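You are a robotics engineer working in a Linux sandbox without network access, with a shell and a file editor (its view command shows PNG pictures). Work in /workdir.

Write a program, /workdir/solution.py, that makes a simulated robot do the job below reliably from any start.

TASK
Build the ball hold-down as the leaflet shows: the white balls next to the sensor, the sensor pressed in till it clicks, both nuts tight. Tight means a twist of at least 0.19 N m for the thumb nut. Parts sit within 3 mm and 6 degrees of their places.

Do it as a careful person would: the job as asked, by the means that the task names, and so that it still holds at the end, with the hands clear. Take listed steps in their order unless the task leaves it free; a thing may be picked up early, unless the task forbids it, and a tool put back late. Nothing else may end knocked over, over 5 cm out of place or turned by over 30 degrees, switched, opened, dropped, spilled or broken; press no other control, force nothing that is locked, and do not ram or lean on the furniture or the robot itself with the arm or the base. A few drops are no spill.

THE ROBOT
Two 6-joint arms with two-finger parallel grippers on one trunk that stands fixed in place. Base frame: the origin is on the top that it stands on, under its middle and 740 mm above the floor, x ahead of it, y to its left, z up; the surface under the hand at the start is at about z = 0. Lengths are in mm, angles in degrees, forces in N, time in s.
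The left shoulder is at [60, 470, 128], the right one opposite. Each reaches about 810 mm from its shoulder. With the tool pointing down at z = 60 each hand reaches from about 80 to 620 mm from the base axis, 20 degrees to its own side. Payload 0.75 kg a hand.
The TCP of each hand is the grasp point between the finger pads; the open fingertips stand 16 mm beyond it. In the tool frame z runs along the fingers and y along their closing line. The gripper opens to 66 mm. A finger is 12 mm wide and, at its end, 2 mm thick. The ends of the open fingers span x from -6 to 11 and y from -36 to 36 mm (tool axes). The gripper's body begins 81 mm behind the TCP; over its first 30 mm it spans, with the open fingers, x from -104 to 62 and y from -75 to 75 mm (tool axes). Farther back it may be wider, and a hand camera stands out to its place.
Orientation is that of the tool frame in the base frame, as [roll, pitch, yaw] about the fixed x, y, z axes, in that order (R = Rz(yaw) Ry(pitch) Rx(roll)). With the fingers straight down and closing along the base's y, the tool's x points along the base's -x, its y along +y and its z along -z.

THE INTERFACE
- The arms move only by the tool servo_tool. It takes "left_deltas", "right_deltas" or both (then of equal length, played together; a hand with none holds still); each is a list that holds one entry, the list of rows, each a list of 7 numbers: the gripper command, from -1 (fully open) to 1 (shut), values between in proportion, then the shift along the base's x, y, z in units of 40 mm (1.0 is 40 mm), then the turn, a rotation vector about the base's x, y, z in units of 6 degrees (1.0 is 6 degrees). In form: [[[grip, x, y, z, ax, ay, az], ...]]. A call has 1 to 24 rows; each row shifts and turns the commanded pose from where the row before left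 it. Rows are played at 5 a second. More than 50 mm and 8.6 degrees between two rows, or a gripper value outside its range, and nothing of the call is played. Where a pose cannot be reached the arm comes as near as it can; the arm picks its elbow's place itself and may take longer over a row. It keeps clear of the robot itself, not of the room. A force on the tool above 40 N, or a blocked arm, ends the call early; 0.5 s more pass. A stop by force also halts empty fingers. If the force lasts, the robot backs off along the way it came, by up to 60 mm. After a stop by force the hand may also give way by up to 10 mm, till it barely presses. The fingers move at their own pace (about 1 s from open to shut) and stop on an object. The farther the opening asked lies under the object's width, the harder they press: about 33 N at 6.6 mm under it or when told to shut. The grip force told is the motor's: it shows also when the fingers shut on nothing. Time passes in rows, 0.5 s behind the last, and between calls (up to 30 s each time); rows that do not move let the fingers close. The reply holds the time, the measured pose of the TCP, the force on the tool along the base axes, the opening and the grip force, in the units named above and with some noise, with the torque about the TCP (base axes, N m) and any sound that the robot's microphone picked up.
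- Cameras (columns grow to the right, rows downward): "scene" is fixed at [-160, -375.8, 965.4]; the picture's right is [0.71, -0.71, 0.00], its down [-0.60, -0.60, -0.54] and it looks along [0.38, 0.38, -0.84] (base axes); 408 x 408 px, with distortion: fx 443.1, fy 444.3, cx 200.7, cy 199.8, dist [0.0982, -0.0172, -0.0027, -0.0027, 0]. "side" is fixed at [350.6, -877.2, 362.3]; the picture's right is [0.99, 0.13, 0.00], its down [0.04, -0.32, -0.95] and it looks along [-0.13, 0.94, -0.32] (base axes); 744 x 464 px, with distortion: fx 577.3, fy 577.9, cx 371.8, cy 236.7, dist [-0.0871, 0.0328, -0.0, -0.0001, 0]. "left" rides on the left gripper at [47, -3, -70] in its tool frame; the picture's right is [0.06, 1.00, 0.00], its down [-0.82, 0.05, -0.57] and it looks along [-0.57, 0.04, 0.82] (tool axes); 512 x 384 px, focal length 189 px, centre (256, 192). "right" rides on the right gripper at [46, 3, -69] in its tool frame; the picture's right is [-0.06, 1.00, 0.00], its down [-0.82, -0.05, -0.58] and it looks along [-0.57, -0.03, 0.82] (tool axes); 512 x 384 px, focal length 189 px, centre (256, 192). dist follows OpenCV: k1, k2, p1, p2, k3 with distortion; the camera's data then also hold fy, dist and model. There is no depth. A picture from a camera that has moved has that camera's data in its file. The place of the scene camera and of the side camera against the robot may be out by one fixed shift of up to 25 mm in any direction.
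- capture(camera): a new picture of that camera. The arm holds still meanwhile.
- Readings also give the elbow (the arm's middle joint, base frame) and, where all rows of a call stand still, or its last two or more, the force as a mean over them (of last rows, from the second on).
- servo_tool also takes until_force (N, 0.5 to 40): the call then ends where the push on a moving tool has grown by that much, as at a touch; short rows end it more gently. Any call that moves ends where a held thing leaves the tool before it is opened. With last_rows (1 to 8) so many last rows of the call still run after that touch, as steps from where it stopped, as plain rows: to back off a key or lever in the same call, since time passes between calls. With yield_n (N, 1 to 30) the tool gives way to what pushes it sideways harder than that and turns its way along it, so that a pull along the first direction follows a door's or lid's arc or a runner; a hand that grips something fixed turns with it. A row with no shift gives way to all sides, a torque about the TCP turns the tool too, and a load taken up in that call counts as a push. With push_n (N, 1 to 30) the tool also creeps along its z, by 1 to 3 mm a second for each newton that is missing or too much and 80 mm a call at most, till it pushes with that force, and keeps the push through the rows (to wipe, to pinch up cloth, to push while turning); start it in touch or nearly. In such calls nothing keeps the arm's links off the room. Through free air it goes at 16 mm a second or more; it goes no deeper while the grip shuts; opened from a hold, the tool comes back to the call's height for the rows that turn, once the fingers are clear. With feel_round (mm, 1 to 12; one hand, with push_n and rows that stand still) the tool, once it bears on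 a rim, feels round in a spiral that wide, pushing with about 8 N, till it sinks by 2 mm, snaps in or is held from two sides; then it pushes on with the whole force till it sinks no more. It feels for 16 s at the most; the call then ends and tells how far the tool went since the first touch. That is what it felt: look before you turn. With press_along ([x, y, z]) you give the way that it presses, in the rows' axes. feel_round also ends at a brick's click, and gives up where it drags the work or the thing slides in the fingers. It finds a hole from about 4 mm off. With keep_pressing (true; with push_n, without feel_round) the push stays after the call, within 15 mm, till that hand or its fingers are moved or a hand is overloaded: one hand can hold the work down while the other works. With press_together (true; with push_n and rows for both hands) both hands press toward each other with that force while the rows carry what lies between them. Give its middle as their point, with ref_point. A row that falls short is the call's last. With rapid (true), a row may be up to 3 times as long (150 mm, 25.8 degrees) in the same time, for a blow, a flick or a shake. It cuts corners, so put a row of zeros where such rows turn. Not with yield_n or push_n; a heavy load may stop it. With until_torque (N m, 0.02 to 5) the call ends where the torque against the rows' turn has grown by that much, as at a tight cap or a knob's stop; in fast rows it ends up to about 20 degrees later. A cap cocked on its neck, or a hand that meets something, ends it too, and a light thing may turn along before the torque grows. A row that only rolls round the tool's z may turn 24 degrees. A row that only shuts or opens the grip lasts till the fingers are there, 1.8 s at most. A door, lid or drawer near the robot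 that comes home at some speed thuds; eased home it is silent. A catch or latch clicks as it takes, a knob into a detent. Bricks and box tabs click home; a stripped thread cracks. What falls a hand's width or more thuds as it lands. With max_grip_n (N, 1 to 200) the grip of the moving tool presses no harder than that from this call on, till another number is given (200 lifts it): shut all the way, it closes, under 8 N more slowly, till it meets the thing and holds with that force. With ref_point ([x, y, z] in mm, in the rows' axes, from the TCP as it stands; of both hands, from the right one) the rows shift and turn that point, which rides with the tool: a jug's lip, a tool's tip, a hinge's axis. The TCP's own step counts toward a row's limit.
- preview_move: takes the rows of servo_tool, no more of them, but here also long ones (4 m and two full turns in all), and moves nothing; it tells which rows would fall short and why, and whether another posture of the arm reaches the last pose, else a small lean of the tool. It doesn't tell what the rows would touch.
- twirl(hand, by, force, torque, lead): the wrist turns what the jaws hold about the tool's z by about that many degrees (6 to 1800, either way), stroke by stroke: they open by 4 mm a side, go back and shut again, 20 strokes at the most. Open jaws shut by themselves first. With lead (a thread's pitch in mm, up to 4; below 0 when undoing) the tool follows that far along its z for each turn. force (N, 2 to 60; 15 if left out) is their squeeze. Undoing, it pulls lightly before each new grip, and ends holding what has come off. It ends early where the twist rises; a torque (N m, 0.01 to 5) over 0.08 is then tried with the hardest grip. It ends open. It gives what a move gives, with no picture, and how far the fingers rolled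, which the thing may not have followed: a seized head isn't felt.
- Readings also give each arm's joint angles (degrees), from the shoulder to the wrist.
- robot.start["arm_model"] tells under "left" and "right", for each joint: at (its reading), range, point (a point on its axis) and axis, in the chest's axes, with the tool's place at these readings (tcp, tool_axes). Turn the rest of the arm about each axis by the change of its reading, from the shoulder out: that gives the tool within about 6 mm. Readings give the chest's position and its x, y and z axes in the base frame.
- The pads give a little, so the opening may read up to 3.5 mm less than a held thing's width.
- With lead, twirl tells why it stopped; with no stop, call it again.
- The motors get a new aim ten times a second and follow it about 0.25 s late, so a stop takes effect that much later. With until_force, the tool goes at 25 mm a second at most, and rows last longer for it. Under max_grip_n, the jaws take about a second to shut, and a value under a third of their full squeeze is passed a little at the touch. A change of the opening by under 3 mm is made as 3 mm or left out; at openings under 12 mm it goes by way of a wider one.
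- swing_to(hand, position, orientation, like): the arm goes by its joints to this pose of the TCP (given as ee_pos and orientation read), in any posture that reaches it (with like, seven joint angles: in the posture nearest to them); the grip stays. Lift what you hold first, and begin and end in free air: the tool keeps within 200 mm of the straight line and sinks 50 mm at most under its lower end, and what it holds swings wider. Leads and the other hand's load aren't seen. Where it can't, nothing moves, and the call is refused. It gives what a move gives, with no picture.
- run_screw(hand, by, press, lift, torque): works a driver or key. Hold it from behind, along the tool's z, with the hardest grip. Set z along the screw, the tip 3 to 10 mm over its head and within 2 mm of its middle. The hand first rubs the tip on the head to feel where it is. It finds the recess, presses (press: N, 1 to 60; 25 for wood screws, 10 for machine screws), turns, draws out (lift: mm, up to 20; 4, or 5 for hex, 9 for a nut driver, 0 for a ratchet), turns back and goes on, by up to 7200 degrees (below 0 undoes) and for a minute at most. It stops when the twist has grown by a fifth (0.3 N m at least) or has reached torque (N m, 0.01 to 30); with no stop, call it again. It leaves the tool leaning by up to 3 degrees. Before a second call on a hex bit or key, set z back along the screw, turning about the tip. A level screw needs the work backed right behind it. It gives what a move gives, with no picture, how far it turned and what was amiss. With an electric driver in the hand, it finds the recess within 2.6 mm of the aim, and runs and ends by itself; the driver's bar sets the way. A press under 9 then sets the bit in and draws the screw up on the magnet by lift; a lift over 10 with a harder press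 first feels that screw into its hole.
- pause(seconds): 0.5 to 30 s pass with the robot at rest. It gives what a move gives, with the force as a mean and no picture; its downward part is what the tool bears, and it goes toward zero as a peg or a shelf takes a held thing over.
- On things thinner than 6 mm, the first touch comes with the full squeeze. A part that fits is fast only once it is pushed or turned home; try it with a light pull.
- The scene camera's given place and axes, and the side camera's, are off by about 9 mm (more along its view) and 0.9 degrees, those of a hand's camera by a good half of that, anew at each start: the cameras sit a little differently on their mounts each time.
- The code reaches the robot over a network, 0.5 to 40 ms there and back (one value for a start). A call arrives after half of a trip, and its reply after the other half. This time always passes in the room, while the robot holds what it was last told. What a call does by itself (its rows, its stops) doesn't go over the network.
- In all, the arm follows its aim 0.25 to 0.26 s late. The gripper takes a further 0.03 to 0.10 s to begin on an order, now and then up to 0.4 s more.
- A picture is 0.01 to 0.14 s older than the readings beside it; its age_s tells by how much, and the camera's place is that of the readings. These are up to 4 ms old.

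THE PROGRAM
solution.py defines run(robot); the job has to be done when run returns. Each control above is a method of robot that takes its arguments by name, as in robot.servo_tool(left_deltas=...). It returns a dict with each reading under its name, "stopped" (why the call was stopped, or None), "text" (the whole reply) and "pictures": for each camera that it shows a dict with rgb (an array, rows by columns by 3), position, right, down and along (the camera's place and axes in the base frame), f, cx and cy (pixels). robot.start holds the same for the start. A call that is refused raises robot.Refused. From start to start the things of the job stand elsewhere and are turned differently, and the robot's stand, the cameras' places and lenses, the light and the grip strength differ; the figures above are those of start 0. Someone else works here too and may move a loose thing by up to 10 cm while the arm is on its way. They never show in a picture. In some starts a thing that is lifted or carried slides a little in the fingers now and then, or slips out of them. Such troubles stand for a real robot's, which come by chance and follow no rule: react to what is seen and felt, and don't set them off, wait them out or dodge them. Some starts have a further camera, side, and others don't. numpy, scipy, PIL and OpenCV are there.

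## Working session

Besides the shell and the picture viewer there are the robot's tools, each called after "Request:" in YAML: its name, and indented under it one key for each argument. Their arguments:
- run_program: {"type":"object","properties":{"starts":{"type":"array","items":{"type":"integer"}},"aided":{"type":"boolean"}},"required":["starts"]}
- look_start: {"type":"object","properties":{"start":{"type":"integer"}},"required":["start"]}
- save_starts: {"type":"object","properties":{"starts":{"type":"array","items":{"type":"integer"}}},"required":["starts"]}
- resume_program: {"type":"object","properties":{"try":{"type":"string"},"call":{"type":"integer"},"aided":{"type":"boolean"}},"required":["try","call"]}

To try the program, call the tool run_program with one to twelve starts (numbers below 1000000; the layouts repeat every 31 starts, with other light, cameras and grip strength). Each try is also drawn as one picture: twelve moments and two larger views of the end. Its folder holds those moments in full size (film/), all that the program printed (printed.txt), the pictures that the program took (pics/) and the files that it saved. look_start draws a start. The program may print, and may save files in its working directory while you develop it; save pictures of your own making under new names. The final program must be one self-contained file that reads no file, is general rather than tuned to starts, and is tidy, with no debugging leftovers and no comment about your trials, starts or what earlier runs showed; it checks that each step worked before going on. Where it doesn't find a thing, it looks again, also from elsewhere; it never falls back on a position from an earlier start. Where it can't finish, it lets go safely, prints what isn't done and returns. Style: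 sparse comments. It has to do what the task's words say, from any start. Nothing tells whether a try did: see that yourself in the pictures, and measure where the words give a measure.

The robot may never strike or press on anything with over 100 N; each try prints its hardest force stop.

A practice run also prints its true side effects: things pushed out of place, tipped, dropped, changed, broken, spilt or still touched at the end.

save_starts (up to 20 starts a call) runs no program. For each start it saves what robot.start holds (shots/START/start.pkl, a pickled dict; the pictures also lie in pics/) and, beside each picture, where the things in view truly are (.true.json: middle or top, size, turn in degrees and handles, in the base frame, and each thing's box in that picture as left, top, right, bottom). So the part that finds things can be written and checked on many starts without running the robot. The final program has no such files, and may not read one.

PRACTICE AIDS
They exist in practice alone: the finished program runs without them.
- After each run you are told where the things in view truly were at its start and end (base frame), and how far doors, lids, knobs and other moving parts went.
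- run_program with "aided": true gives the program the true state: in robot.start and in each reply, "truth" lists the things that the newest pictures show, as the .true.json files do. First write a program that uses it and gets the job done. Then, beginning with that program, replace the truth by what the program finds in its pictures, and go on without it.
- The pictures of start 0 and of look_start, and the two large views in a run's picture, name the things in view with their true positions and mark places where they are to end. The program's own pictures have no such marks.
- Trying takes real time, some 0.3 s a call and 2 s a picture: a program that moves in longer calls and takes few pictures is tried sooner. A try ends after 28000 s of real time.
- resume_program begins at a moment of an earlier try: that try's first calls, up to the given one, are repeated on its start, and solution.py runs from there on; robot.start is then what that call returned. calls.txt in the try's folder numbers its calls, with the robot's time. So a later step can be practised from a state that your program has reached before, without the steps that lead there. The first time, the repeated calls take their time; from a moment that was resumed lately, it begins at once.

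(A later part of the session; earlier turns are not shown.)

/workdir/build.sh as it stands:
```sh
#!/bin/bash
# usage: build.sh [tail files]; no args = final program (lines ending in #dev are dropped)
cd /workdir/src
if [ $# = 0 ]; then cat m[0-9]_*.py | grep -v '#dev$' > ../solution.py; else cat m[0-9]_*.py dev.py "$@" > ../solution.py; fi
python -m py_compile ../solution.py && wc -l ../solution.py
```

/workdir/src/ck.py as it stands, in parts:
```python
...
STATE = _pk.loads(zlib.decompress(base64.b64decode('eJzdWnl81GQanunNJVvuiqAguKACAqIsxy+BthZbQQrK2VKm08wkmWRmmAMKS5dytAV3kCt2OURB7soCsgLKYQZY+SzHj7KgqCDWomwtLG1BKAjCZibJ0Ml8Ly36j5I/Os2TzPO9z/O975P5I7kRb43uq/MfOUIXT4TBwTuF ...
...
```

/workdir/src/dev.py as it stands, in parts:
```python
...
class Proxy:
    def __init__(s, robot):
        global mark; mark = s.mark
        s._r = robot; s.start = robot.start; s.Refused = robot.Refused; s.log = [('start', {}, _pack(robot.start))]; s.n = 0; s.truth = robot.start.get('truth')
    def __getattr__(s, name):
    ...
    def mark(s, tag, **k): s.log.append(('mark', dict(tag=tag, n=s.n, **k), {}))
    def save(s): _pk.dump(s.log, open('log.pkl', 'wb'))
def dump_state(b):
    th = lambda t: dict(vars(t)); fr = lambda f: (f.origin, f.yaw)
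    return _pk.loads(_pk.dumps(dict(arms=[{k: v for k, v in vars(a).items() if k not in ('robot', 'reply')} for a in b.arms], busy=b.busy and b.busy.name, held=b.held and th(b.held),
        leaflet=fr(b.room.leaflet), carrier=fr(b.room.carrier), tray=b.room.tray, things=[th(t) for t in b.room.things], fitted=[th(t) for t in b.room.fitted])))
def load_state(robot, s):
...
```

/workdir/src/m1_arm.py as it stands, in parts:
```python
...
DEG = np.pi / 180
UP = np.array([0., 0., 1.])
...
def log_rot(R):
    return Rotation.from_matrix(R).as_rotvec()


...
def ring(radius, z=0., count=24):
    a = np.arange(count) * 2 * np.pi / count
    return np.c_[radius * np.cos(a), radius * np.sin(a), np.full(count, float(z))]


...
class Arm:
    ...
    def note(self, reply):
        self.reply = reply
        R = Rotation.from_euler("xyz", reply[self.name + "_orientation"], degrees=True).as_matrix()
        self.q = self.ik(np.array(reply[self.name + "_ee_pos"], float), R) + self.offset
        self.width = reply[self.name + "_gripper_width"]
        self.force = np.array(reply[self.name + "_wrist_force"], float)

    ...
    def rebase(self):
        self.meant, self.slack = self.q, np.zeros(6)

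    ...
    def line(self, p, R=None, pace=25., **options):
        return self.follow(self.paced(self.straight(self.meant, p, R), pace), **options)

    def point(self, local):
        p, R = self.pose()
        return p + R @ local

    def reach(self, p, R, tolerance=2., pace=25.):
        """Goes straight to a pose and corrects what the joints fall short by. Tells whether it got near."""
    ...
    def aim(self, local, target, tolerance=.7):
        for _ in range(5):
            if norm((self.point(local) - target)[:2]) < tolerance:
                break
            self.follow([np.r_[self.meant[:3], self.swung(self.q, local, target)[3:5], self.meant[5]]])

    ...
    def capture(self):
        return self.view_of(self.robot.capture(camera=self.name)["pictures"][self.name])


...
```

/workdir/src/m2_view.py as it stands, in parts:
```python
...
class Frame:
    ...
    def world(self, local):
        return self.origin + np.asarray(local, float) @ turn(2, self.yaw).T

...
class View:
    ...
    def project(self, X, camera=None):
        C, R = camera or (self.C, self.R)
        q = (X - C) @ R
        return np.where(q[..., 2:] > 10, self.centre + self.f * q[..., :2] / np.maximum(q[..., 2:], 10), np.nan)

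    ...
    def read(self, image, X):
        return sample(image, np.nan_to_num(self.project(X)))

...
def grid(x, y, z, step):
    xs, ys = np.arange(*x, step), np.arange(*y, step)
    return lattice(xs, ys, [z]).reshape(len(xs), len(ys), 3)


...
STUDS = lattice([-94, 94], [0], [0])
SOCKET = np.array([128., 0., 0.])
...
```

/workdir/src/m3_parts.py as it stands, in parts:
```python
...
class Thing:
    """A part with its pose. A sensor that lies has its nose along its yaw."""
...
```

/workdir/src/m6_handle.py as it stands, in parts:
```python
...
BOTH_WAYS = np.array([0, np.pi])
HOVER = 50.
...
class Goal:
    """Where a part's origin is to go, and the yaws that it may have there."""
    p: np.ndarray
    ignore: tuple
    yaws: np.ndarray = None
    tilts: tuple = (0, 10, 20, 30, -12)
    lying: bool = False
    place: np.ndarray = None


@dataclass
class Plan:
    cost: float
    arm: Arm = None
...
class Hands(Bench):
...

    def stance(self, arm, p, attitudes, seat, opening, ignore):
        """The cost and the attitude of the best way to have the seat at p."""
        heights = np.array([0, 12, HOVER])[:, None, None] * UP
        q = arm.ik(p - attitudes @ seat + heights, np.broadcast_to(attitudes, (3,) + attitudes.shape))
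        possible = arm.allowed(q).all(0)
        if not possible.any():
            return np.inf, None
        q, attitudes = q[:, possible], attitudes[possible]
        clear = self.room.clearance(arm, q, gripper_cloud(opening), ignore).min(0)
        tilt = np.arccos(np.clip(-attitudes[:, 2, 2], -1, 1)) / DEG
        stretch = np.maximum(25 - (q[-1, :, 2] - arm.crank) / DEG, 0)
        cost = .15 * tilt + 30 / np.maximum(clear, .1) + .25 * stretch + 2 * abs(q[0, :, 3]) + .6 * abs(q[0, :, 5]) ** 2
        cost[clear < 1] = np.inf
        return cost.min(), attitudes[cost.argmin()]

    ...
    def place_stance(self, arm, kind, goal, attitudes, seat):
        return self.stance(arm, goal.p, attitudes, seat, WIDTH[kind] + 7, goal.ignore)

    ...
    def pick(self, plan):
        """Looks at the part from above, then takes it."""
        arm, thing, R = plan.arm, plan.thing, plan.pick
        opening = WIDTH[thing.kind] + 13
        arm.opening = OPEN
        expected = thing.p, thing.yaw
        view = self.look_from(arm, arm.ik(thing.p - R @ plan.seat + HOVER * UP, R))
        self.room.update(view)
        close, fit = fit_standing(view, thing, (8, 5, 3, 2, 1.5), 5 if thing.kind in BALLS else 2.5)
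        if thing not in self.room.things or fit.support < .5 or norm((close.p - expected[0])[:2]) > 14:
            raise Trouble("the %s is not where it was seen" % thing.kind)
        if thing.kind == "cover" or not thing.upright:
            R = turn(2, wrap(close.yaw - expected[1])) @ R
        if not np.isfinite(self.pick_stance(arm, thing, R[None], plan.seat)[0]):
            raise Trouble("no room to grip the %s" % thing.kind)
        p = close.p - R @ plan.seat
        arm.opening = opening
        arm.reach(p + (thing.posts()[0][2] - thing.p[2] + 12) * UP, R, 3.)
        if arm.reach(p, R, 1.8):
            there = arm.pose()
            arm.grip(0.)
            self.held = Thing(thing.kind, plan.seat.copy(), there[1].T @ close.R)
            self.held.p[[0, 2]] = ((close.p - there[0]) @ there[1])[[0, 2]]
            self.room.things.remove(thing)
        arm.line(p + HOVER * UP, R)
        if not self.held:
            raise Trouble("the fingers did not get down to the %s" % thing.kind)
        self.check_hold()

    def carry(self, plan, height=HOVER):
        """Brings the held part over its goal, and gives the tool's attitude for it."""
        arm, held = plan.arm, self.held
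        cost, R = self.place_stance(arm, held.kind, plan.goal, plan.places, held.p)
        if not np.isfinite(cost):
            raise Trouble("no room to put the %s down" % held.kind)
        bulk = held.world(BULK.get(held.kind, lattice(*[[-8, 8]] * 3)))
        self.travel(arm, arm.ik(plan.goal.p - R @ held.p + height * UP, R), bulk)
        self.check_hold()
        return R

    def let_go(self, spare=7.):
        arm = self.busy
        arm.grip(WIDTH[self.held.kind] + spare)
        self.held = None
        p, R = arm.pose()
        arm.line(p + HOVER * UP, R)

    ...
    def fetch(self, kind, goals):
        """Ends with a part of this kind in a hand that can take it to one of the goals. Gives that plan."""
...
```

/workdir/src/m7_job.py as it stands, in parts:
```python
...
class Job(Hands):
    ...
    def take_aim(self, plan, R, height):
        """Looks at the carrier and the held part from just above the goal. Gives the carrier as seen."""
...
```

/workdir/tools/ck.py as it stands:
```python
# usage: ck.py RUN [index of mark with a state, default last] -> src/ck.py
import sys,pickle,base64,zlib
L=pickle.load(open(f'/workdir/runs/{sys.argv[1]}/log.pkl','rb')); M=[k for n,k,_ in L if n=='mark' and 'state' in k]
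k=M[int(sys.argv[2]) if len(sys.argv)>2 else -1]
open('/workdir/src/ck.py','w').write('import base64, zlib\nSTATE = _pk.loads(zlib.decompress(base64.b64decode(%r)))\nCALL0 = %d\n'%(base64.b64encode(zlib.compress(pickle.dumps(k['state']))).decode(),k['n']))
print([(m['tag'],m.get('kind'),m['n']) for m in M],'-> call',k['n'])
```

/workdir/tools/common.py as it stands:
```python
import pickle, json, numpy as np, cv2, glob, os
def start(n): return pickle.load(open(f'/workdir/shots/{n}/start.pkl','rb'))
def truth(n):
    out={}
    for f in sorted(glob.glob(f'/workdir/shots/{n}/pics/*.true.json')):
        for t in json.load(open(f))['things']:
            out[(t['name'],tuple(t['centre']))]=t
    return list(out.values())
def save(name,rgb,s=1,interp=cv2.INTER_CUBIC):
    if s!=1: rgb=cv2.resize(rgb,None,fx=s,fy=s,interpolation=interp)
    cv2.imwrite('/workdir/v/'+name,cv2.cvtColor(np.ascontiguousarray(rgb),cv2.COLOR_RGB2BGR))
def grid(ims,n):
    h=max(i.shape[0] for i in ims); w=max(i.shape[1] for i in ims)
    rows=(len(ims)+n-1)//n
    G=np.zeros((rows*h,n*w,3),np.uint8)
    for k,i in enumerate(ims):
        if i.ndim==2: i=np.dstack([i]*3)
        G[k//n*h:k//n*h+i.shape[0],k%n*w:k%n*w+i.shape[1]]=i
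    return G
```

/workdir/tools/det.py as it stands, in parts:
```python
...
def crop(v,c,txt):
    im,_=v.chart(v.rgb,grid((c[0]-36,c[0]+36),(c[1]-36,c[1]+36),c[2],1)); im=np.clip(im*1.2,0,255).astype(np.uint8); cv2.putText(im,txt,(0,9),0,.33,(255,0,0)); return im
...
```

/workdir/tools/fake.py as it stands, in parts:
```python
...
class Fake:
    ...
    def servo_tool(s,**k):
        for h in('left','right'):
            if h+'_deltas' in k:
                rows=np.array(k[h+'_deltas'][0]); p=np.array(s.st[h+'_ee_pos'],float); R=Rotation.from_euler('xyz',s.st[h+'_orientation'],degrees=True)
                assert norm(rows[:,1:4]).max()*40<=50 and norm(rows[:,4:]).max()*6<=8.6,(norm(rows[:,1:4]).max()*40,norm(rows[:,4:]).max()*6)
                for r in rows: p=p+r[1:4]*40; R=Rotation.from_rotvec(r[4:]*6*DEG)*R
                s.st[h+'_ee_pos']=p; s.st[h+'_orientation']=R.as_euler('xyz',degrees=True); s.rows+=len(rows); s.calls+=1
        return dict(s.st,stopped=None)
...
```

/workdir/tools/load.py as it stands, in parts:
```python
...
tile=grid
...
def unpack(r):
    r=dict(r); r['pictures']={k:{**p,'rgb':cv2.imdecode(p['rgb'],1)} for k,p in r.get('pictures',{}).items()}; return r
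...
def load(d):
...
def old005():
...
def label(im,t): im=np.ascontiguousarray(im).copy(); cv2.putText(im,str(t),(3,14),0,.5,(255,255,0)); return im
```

View /workdir/v/a.png

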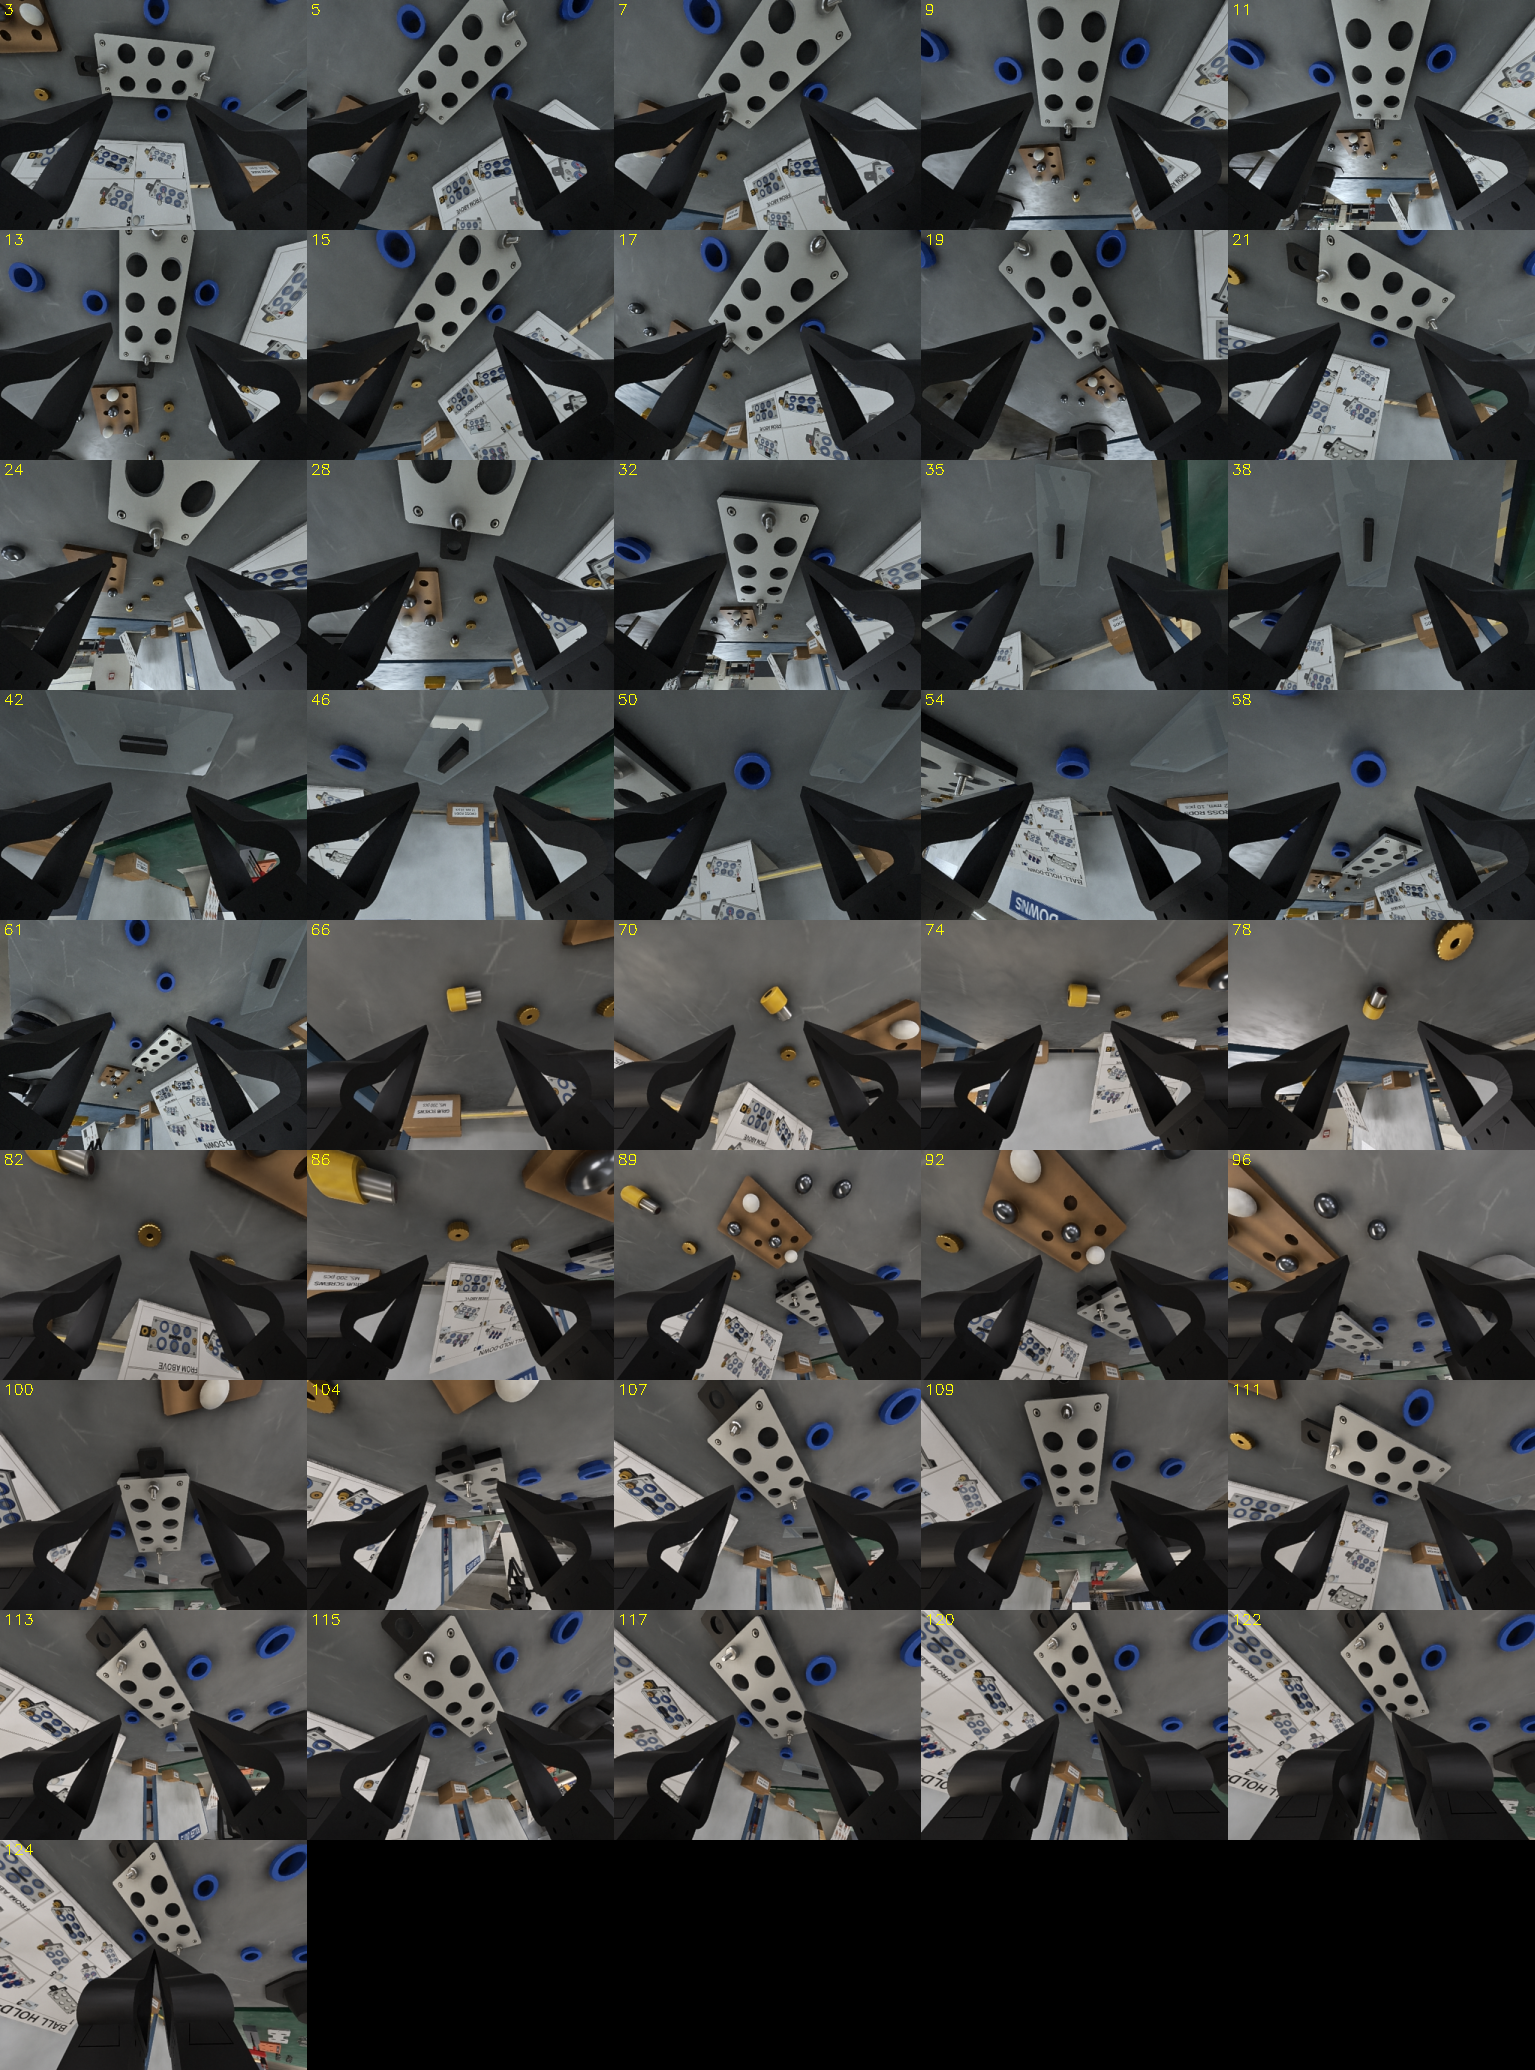

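```bash
cd /workdir/tools && cat > a.py <<'E'
from load import *
r=old005(); c=r.found
def rect(v,fr,x,y,z,step=.2,gain=2.):
    X=fr.world(grid(x,y,z,step)); uv=np.nan_to_num(v.project(X)).astype(np.float32)
    im=cv2.remap(v.rgb,uv[...,0],uv[...,1],cv2.INTER_CUBIC); return np.clip(im*gain,0,255).astype(np.uint8)
ims=[]
for n in (28,100,115,21,107,111):
    im=rect(r.V[n],c,(90,160),(-35,35),0,.2,3.)
    for rad in (8,9): 
        for p in ring(rad,0,24): cv2.circle(im,(int((p[1]+35)/.2),int((p[0]+38)/.2)),1,(255,0,0),-1)
    ims.append(label(im,n))
for n in (66,70,78,86,104,100):
    v=r.V[n]; cc={66:(262,115),70:(268,120),78:(245,138),86:(75,45),104:(262,125),100:(252,140)}[n]
    h=44 if n!=86 else 70
    M=np.array([[175/h,0,-(cc[0]-h)*175/h],[0,175/h,-(cc[1]-h)*175/h]]); ims.append(label(np.clip(cv2.warpAffine(v.rgb,M,(350,350),flags=cv2.INTER_CUBIC)*(1.3 if n<100 else 2.5),0,255).astype(np.uint8),n))
save('a.png',tile(ims,4))
save('a0.png',tile([np.clip((r.V[n].rgb[:200]-30.)*2.5,0,255).astype(np.uint8) for n in (35,42,38,50)],2),1.6)
E
python a.py
```

```text
(no output)
```

View /workdir/v/a.png

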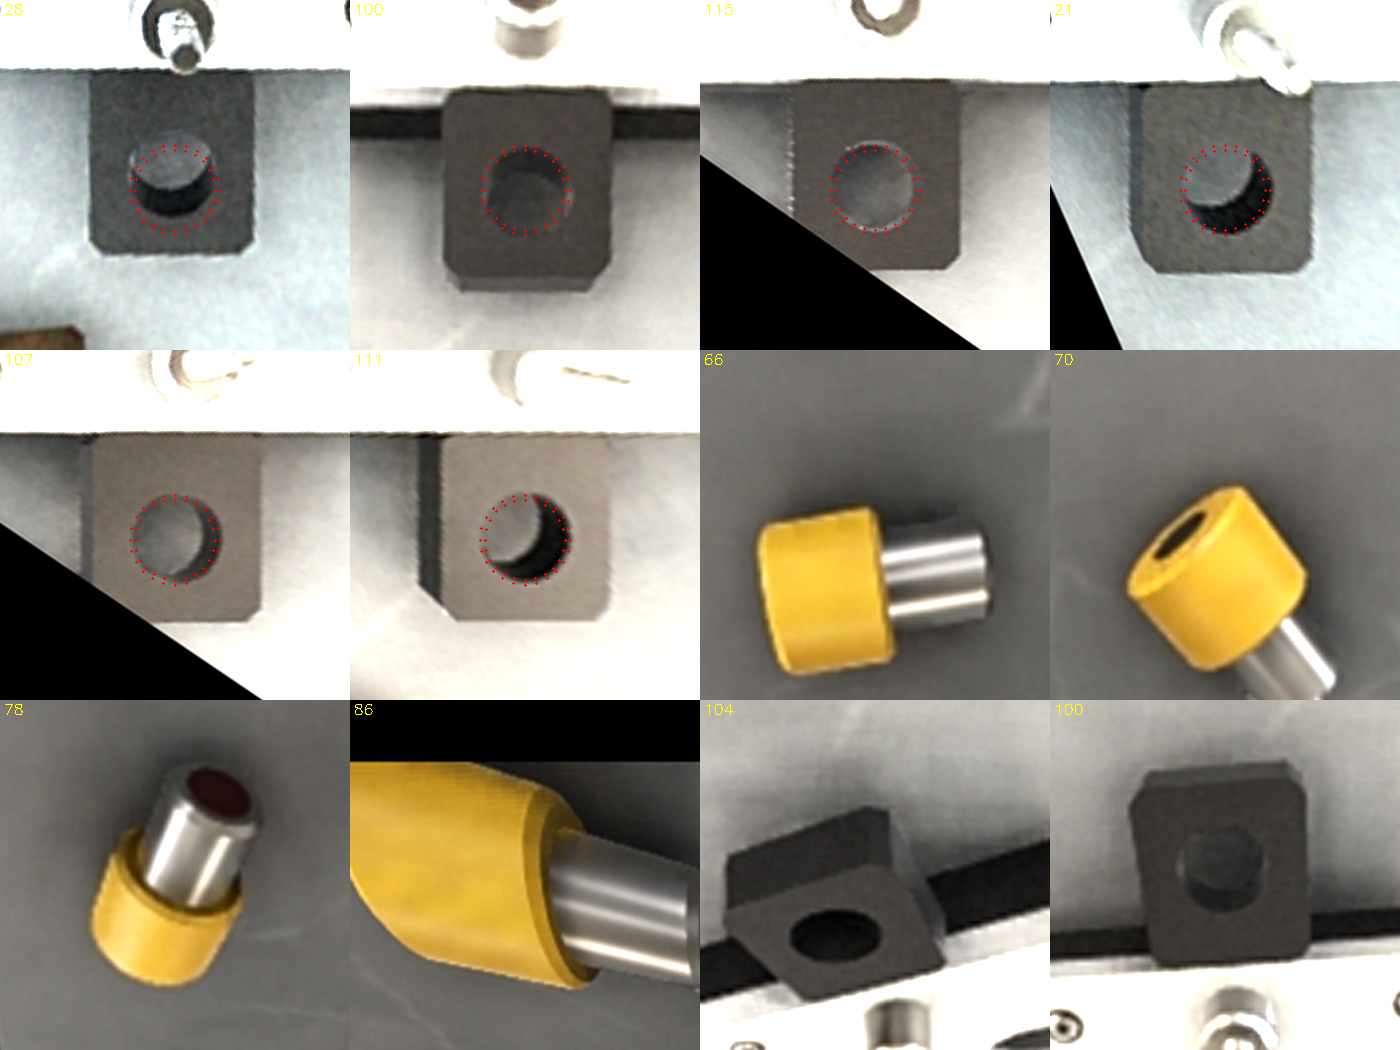

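View /workdir/v/a0.png

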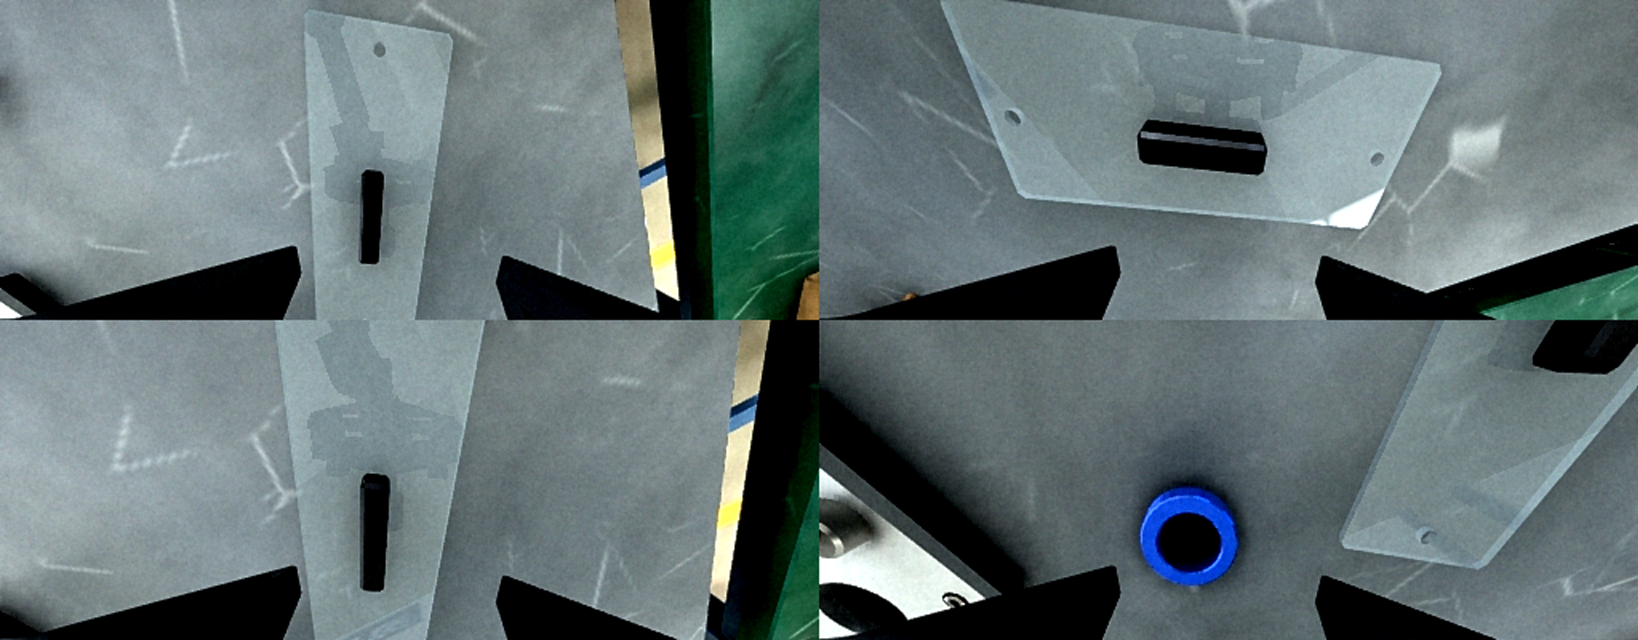

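```bash
cd /workdir && python - <<'E'
import re
p='src/m6_handle.py'; s=open(p).read()
s=s.replace("""    place: np.ndarray = None


@dataclass
class Plan""","""    place: np.ndarray = None
    hover: float = HOVER


@dataclass
class Plan""")
s=s.replace("def stance(self, arm, p, attitudes, seat, opening, ignore):","def stance(self, arm, p, attitudes, seat, opening, ignore, hover=HOVER):")
s=s.replace("np.array([0, 12, HOVER])","np.array([0, 12, hover])")
s=s.replace("WIDTH[kind] + 7, goal.ignore)","WIDTH[kind] + 7, goal.ignore, goal.hover)")
s=s.replace("def carry(self, plan, height=HOVER):","def carry(self, plan):").replace("R @ held.p + height * UP, R), bulk)","R @ held.p + plan.goal.hover * UP, R), bulk)")
s=s.replace("def let_go(self, spare=7.):","def let_go(self, spare=7., lift=HOVER):").replace("""        arm.line(p + HOVER * UP, R)

    def set_down""","""        arm.line(p + lift * UP, R)

    def set_down""")
open(p,'w').write(s)
E
cat > src/x3.py <<'E'
def short(r): return {k: (np.round(v, 2).tolist() if not isinstance(v, (str, type(None))) else v) for k, v in r.items() if k not in ('pictures', 'truth', 'text') and not any(w in k for w in ('joint', 'elbow', 'chest', 'ee_pos', 'orient'))}
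def said(r): return ' | '.join(l for l in r['text'].split('\n') if not l.startswith(('left_', 'right_', 'chest', 'clock')))[:400]
def tr(robot, *names): print('  truth', [(t['name'], t['centre'], t['yaw'], t['tilt']) for t in robot.truth or [] if any(n in t['name'] for n in names)])
def run(robot):
    robot = Proxy(robot)
    try:
        b = load_state(robot, STATE)
        place = SOCKET + 10 * UP
        plan = b.fetch("sensor", [Goal(b.room.carrier.world(place), ("plate",), place=place, hover=33., tilts=(0, 10, 20, -12))])
        robot.mark('fetched', state=dump_state(b)); tr(robot, 'sensor')
        arm, R = plan.arm, b.carry(plan)
        mouth = b.take_aim(plan, R, 28.)(SOCKET); tr(robot, 'sensor', 'carrier')
        foot = b.held.world([0, 0, -28]); print(b.held.p, b.held.R[:, 2] * 57, mouth, arm.point(foot))
        robot.mark('aimed', state=dump_state(b), mouth=mouth)
        arm.reach(mouth + 4 * UP - R @ foot, R, 2.); arm.aim(foot, mouth); print('before', arm.point(foot) - mouth)
        r = robot.servo_tool(**{arm.name + '_deltas': [[[1, 0, 0, 0, 0, 0, 0]] * 6]}, push_n=20, feel_round=4, press_along=[0, 0, -1]); arm.note(r); arm.rebase()
        print('after', arm.point(foot) - mouth, arm.force, r['clock'], said(r), list(r)); arm.capture(); tr(robot, 'sensor', 'carrier')
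        b.let_go(7., 33.); arm.capture(); tr(robot, 'sensor', 'carrier'); robot.mark('state', state=dump_state(b))
    except Exception: _tb.print_exc()
    finally: robot.save()
E
./build.sh ck.py x3.py
```

```text
1390 ../solution.py
```

Request:
resume_program:
  try: "014_start13"
  call: 235
  aided: true

```text
start 13: the program ran to its end; ended at 401 s after 30 calls; force stops 0; side effects: none; picture: runs/015_start13/film.png
truly, at the start (base frame, mm): ball carrier middle [260.0, 45.0, 31.0], turned -90.0 degrees; ball cup middle [124.0, 37.0, 11.0], turned -167.0 degrees; ball cup middle [261.0, 264.0, 11.0], turned -23.0 degrees; ball cup middle [369.0, 176.0, 11.0], turned 147.0 degrees; ball cup middle [69.0, 152.0, 11.0], turned -33.0 degrees; ball cup middle [145.0, 241.0, 11.0], turned 18.0 degrees; ball cup middle [258.0, 348.0, 11.0], turned -23.0 degrees; steel ball middle [209.0, -196.0, 25.0], turned -135.0 degrees; steel ball middle [99.0, -104.0, 13.0], turned -56.0 degrees; steel ball middle [205.0, -265.0, 25.0], turned 16.0 degrees; steel ball middle [50.0, -175.0, 13.0], turned -48.0 degrees; nylon ball middle [152.0, -65.0, 13.0], turned 74.0 degrees; nylon ball middle [117.0, -216.0, 13.0], turned -40.0 degrees; ball cover middle [392.0, 418.0, 14.0], turned -65.0 degrees; thumb nut middle [401.0, 17.0, 7.0], turned -162.0 degrees; thumb nut middle [320.0, -259.0, 7.0], turned 88.0 degrees
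truly, at the end (base frame, mm): ball carrier middle [260.0, 45.0, 31.0], turned -90.0 degrees; ball cup middle [233.0, 65.0, 25.0], turned -122.0 degrees; ball cup middle [287.0, 119.0, 25.0], turned -15.0 degrees; ball cup middle [233.0, 118.0, 25.0], turned 102.0 degrees; ball cup middle [287.0, 65.0, 25.0], turned -41.0 degrees; ball cup middle [233.0, 11.0, 25.0], turned 9.0 degrees; ball cup middle [287.0, 11.0, 25.0], turned 29.0 degrees; steel ball middle [233.0, 65.0, 23.0], turned -114.0 degrees; steel ball middle [287.0, 65.0, 23.0], turned -58.0 degrees; steel ball middle [233.0, 118.0, 23.0], turned 19.0 degrees; steel ball middle [287.0, 119.0, 23.0], turned -61.0 degrees; nylon ball middle [287.0, 11.0, 23.0], turned 74.0 degrees; nylon ball middle [233.0, 11.0, 23.0], turned -19.0 degrees; ball cover middle [392.0, 418.0, 14.0], turned -65.0 degrees; thumb nut middle [401.0, 17.0, 7.0], turned -162.0 degrees; thumb nut middle [320.0, -259.0, 7.0], turned 88.0 degrees
  relay sensor right [ 184.1 -346.6   13. ] [ 290. -420.   28.] False
  truth []
  truth [('ball carrier', [260.0, 45.0, 31.0], -90.0, 0)]
[1.8 0.2 8.9] [ -1.1  -0.1 -57. ] [257.9 -61.1  24.4] [256.9 -62.3  35.2]
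before [-0.1 -0.3  1.6]
after [ -0.5   0.6 -19.5] [0.6 0.  4.5] 397.9 right joints allow a turn about the tool's z of: [200.0, -140.0] | the right tool went since the first touch: [-0.9, -1.5, -18.0] | heard: snap | stopped in row 6 (right hand): it sank and bears again, or is held from two sides; the commanded pose is now the measured one ['stopped', 'text', 'clock', 'left_ee_pos', 'left_orientation', 'left_wrist_force', 'left_mean force', 'left_ft_torque', 'left_gripper_width', 'left_gripper_force', 'left_joint angles', 'left_elbow', 'right_ee_pos', 'right_orientation', 'right_wrist_force', 'right_mean force', 'right_ft_torque', 'right_gripper_width', 'right_gripper_force', 'right_joint angles', 'right_elbow', "right joints allow a turn about the tool's z of", 'the right tool went since the first touch', 'chest position', 'chest axes', 'heard', 'stopped in row 6 (right hand)', 'truth', 'pictures']
  truth [('ball carrier', [260.0, 45.0, 31.0], -90.0, 0)]
  truth [('ball carrier', [260.0, 45.0, 31.0], -90.0, 0)]
```

View /workdir/runs/015_start13/film.png

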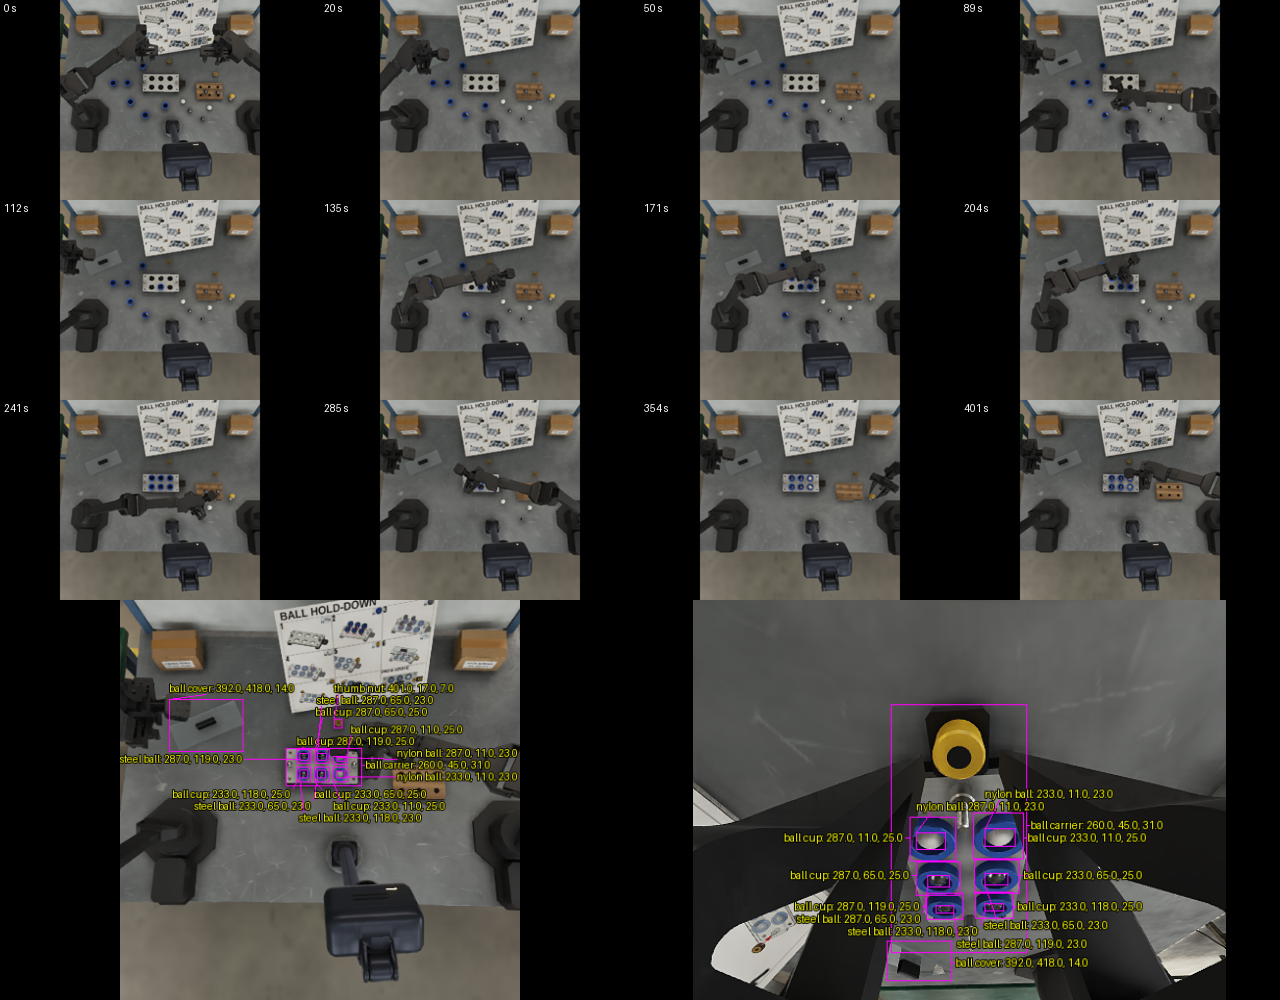

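```bash
cd /workdir/tools && cat >> load.py <<'E'
def pics(d,crop=None,s=1,gain=1.3,last=None,cols=4,name='a.png'):
    L=pickle.load(open(f'/workdir/runs/{d}/log.pkl','rb')); n=0; ims=[]
    for nm,k,rep in L:
        if nm not in('start','mark'): n+=1
        if nm=='capture':
            im=list(unpack(rep)['pictures'].values())[0]['rgb']
            if crop: im=im[crop[1]:crop[3],crop[0]:crop[2]]
            ims.append((n,cv2.resize(np.clip(im*gain,0,255).astype(np.uint8),None,fx=s,fy=s,interpolation=cv2.INTER_CUBIC)))
    if last is not None: ims=[x for x in ims if x[0] in last] if isinstance(last,(list,tuple,range)) else ims[-last:]
    save(name,tile([label(i,n) for n,i in ims],cols))
E
python -c "
from load import *
pics('015_start13',(106,0,406,230),1.5,cols=3)"; tail -32 ../runs/015_start13/calls.txt | tr '\n' ';'
```

```text
234 345.9 s servo_tool;235 345.9 s capture;236 352.8 s servo_tool;237 352.8 s capture;238 354.4 s servo_tool;239 355.6 s servo_tool;240 356.5 s servo_tool;241 358.0 s servo_tool;242 363.4 s servo_tool;243 364.9 s servo_tool;244 366.2 s servo_tool;245 367.8 s servo_tool;246 369.1 s servo_tool;247 370.6 s servo_tool;248 376.2 s servo_tool;249 377.1 s servo_tool;250 377.1 s capture;251 378.6 s servo_tool;252 379.8 s servo_tool;253 380.7 s servo_tool;254 382.2 s servo_tool;255 386.0 s servo_tool;256 386.9 s servo_tool;257 386.9 s capture;258 388.0 s servo_tool;259 388.9 s servo_tool;260 389.8 s servo_tool;261 397.9 s servo_tool;262 397.9 s capture;263 400.0 s servo_tool;264 401.3 s servo_tool;265 401.4 s capture;
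```

View /workdir/v/a.png

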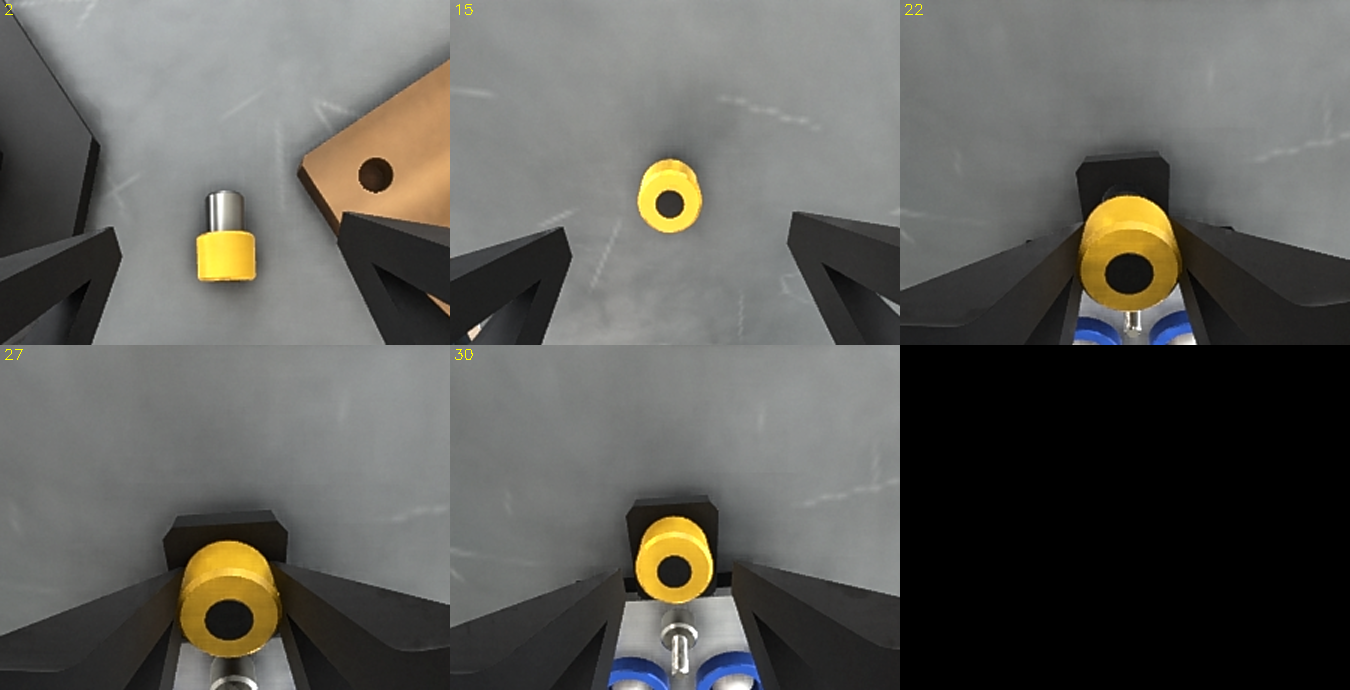

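```bash
cd /workdir
sed -n 1,3p src/x3.py >> src/dev.py && sed -i 1,3d src/x3.py
cd tools && python ck.py 015_start13 && cd .. && cat > src/x4.py <<'E'
def run(robot):
    robot = Proxy(robot)
    try:
        b = load_state(robot, STATE)
        b.room.fitted.append(Thing("sensor", SOCKET + 10 * UP, np.eye(3)))
        place = 27.5 * UP; c = b.room.carrier
        plan = b.fetch("cover", [Goal(c.world(place), ("plate", "fitted"), c.yaw + BOTH_WAYS, place=place, hover=36.)])
        plan.arm.capture()
        robot.mark('fetched', state=dump_state(b)); tr(robot, 'cover')
        arm, R = plan.arm, b.carry(plan)
        world = b.take_aim(plan, R, 33.); tr(robot, 'cover', 'carrier')
        print(b.held.p, log_rot(b.held.R @ np.diag([-1, 1, -1.])) / DEG, world(place), arm.point(b.held.p), arm.width)
        robot.mark('aimed', state=dump_state(b), studs=world(STUDS + 35 * UP))
    except Exception: _tb.print_exc()
    finally: robot.save()
E
./build.sh ck.py x4.py
```

```text
[('fetched', None, 19), ('aimed', None, 22), ('state', None, 30)] -> call 30
1388 ../solution.py
```

Request:
resume_program:
  try: "015_start13"
  call: 265
  aided: true

```text
start 13: the program ran to its end; ended at 407 s after 3 calls; force stops 0; side effects: none; picture: runs/016_start13/film.png
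truly, at the start (base frame, mm): ball carrier middle [260.0, 45.0, 31.0], turned -90.0 degrees; ball cup middle [124.0, 37.0, 11.0], turned -167.0 degrees; ball cup middle [261.0, 264.0, 11.0], turned -23.0 degrees; ball cup middle [369.0, 176.0, 11.0], turned 147.0 degrees; ball cup middle [69.0, 152.0, 11.0], turned -33.0 degrees; ball cup middle [145.0, 241.0, 11.0], turned 18.0 degrees; ball cup middle [258.0, 348.0, 11.0], turned -23.0 degrees; steel ball middle [209.0, -196.0, 25.0], turned -135.0 degrees; steel ball middle [99.0, -104.0, 13.0], turned -56.0 degrees; steel ball middle [205.0, -265.0, 25.0], turned 16.0 degrees; steel ball middle [50.0, -175.0, 13.0], turned -48.0 degrees; nylon ball middle [152.0, -65.0, 13.0], turned 74.0 degrees; nylon ball middle [117.0, -216.0, 13.0], turned -40.0 degrees; ball cover middle [392.0, 418.0, 14.0], turned -65.0 degrees; thumb nut middle [401.0, 17.0, 7.0], turned -162.0 degrees; thumb nut middle [320.0, -259.0, 7.0], turned 88.0 degrees
truly, at the end (base frame, mm): ball carrier middle [260.0, 45.0, 31.0], turned -90.0 degrees; ball cup middle [233.0, 65.0, 25.0], turned -122.0 degrees; ball cup middle [287.0, 119.0, 25.0], turned -15.0 degrees; ball cup middle [233.0, 118.0, 25.0], turned 102.0 degrees; ball cup middle [287.0, 65.0, 25.0], turned -41.0 degrees; ball cup middle [233.0, 11.0, 25.0], turned 8.0 degrees; ball cup middle [287.0, 11.0, 25.0], turned 29.0 degrees; steel ball middle [233.0, 65.0, 23.0], turned -114.0 degrees; steel ball middle [287.0, 65.0, 23.0], turned -58.0 degrees; steel ball middle [233.0, 118.0, 23.0], turned 19.0 degrees; steel ball middle [287.0, 119.0, 23.0], turned -61.0 degrees; nylon ball middle [287.0, 11.0, 23.0], turned 74.0 degrees; nylon ball middle [233.0, 11.0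, 23.0], turned -19.0 degrees; ball cover middle [392.0, 418.0, 14.0], turned -65.0 degrees; thumb nut middle [401.0, 17.0, 7.0], turned -162.0 degrees; thumb nut middle [320.0, -259.0, 7.0], turned 88.0 degrees
Traceback (most recent call last):
  File "solution.py", line 1380, in run
    plan = b.fetch("cover", [Goal(c.world(place), ("plate", "fitted"), c.yaw + BOTH_WAYS, place=place, hover=36.)])
  File "solution.py", line 1213, in fetch
    self.pick(plan)
    ~~~~~~~~~^^^^^^
  File "solution.py", line 1130, in pick
    raise Trouble("the %s is not where it was seen" % thing.kind)
<run_path>.Trouble: the cover is not where it was seen
```

```bash
cd /workdir && sed -i 's/s.n = 0; s.truth/s.n = globals().get("CALL0", 0); s.truth/' src/dev.py && cd tools && python -c "
from load import *
pics('016_start13',None,1.5,cols=2)"
```

```text
(no output)
```

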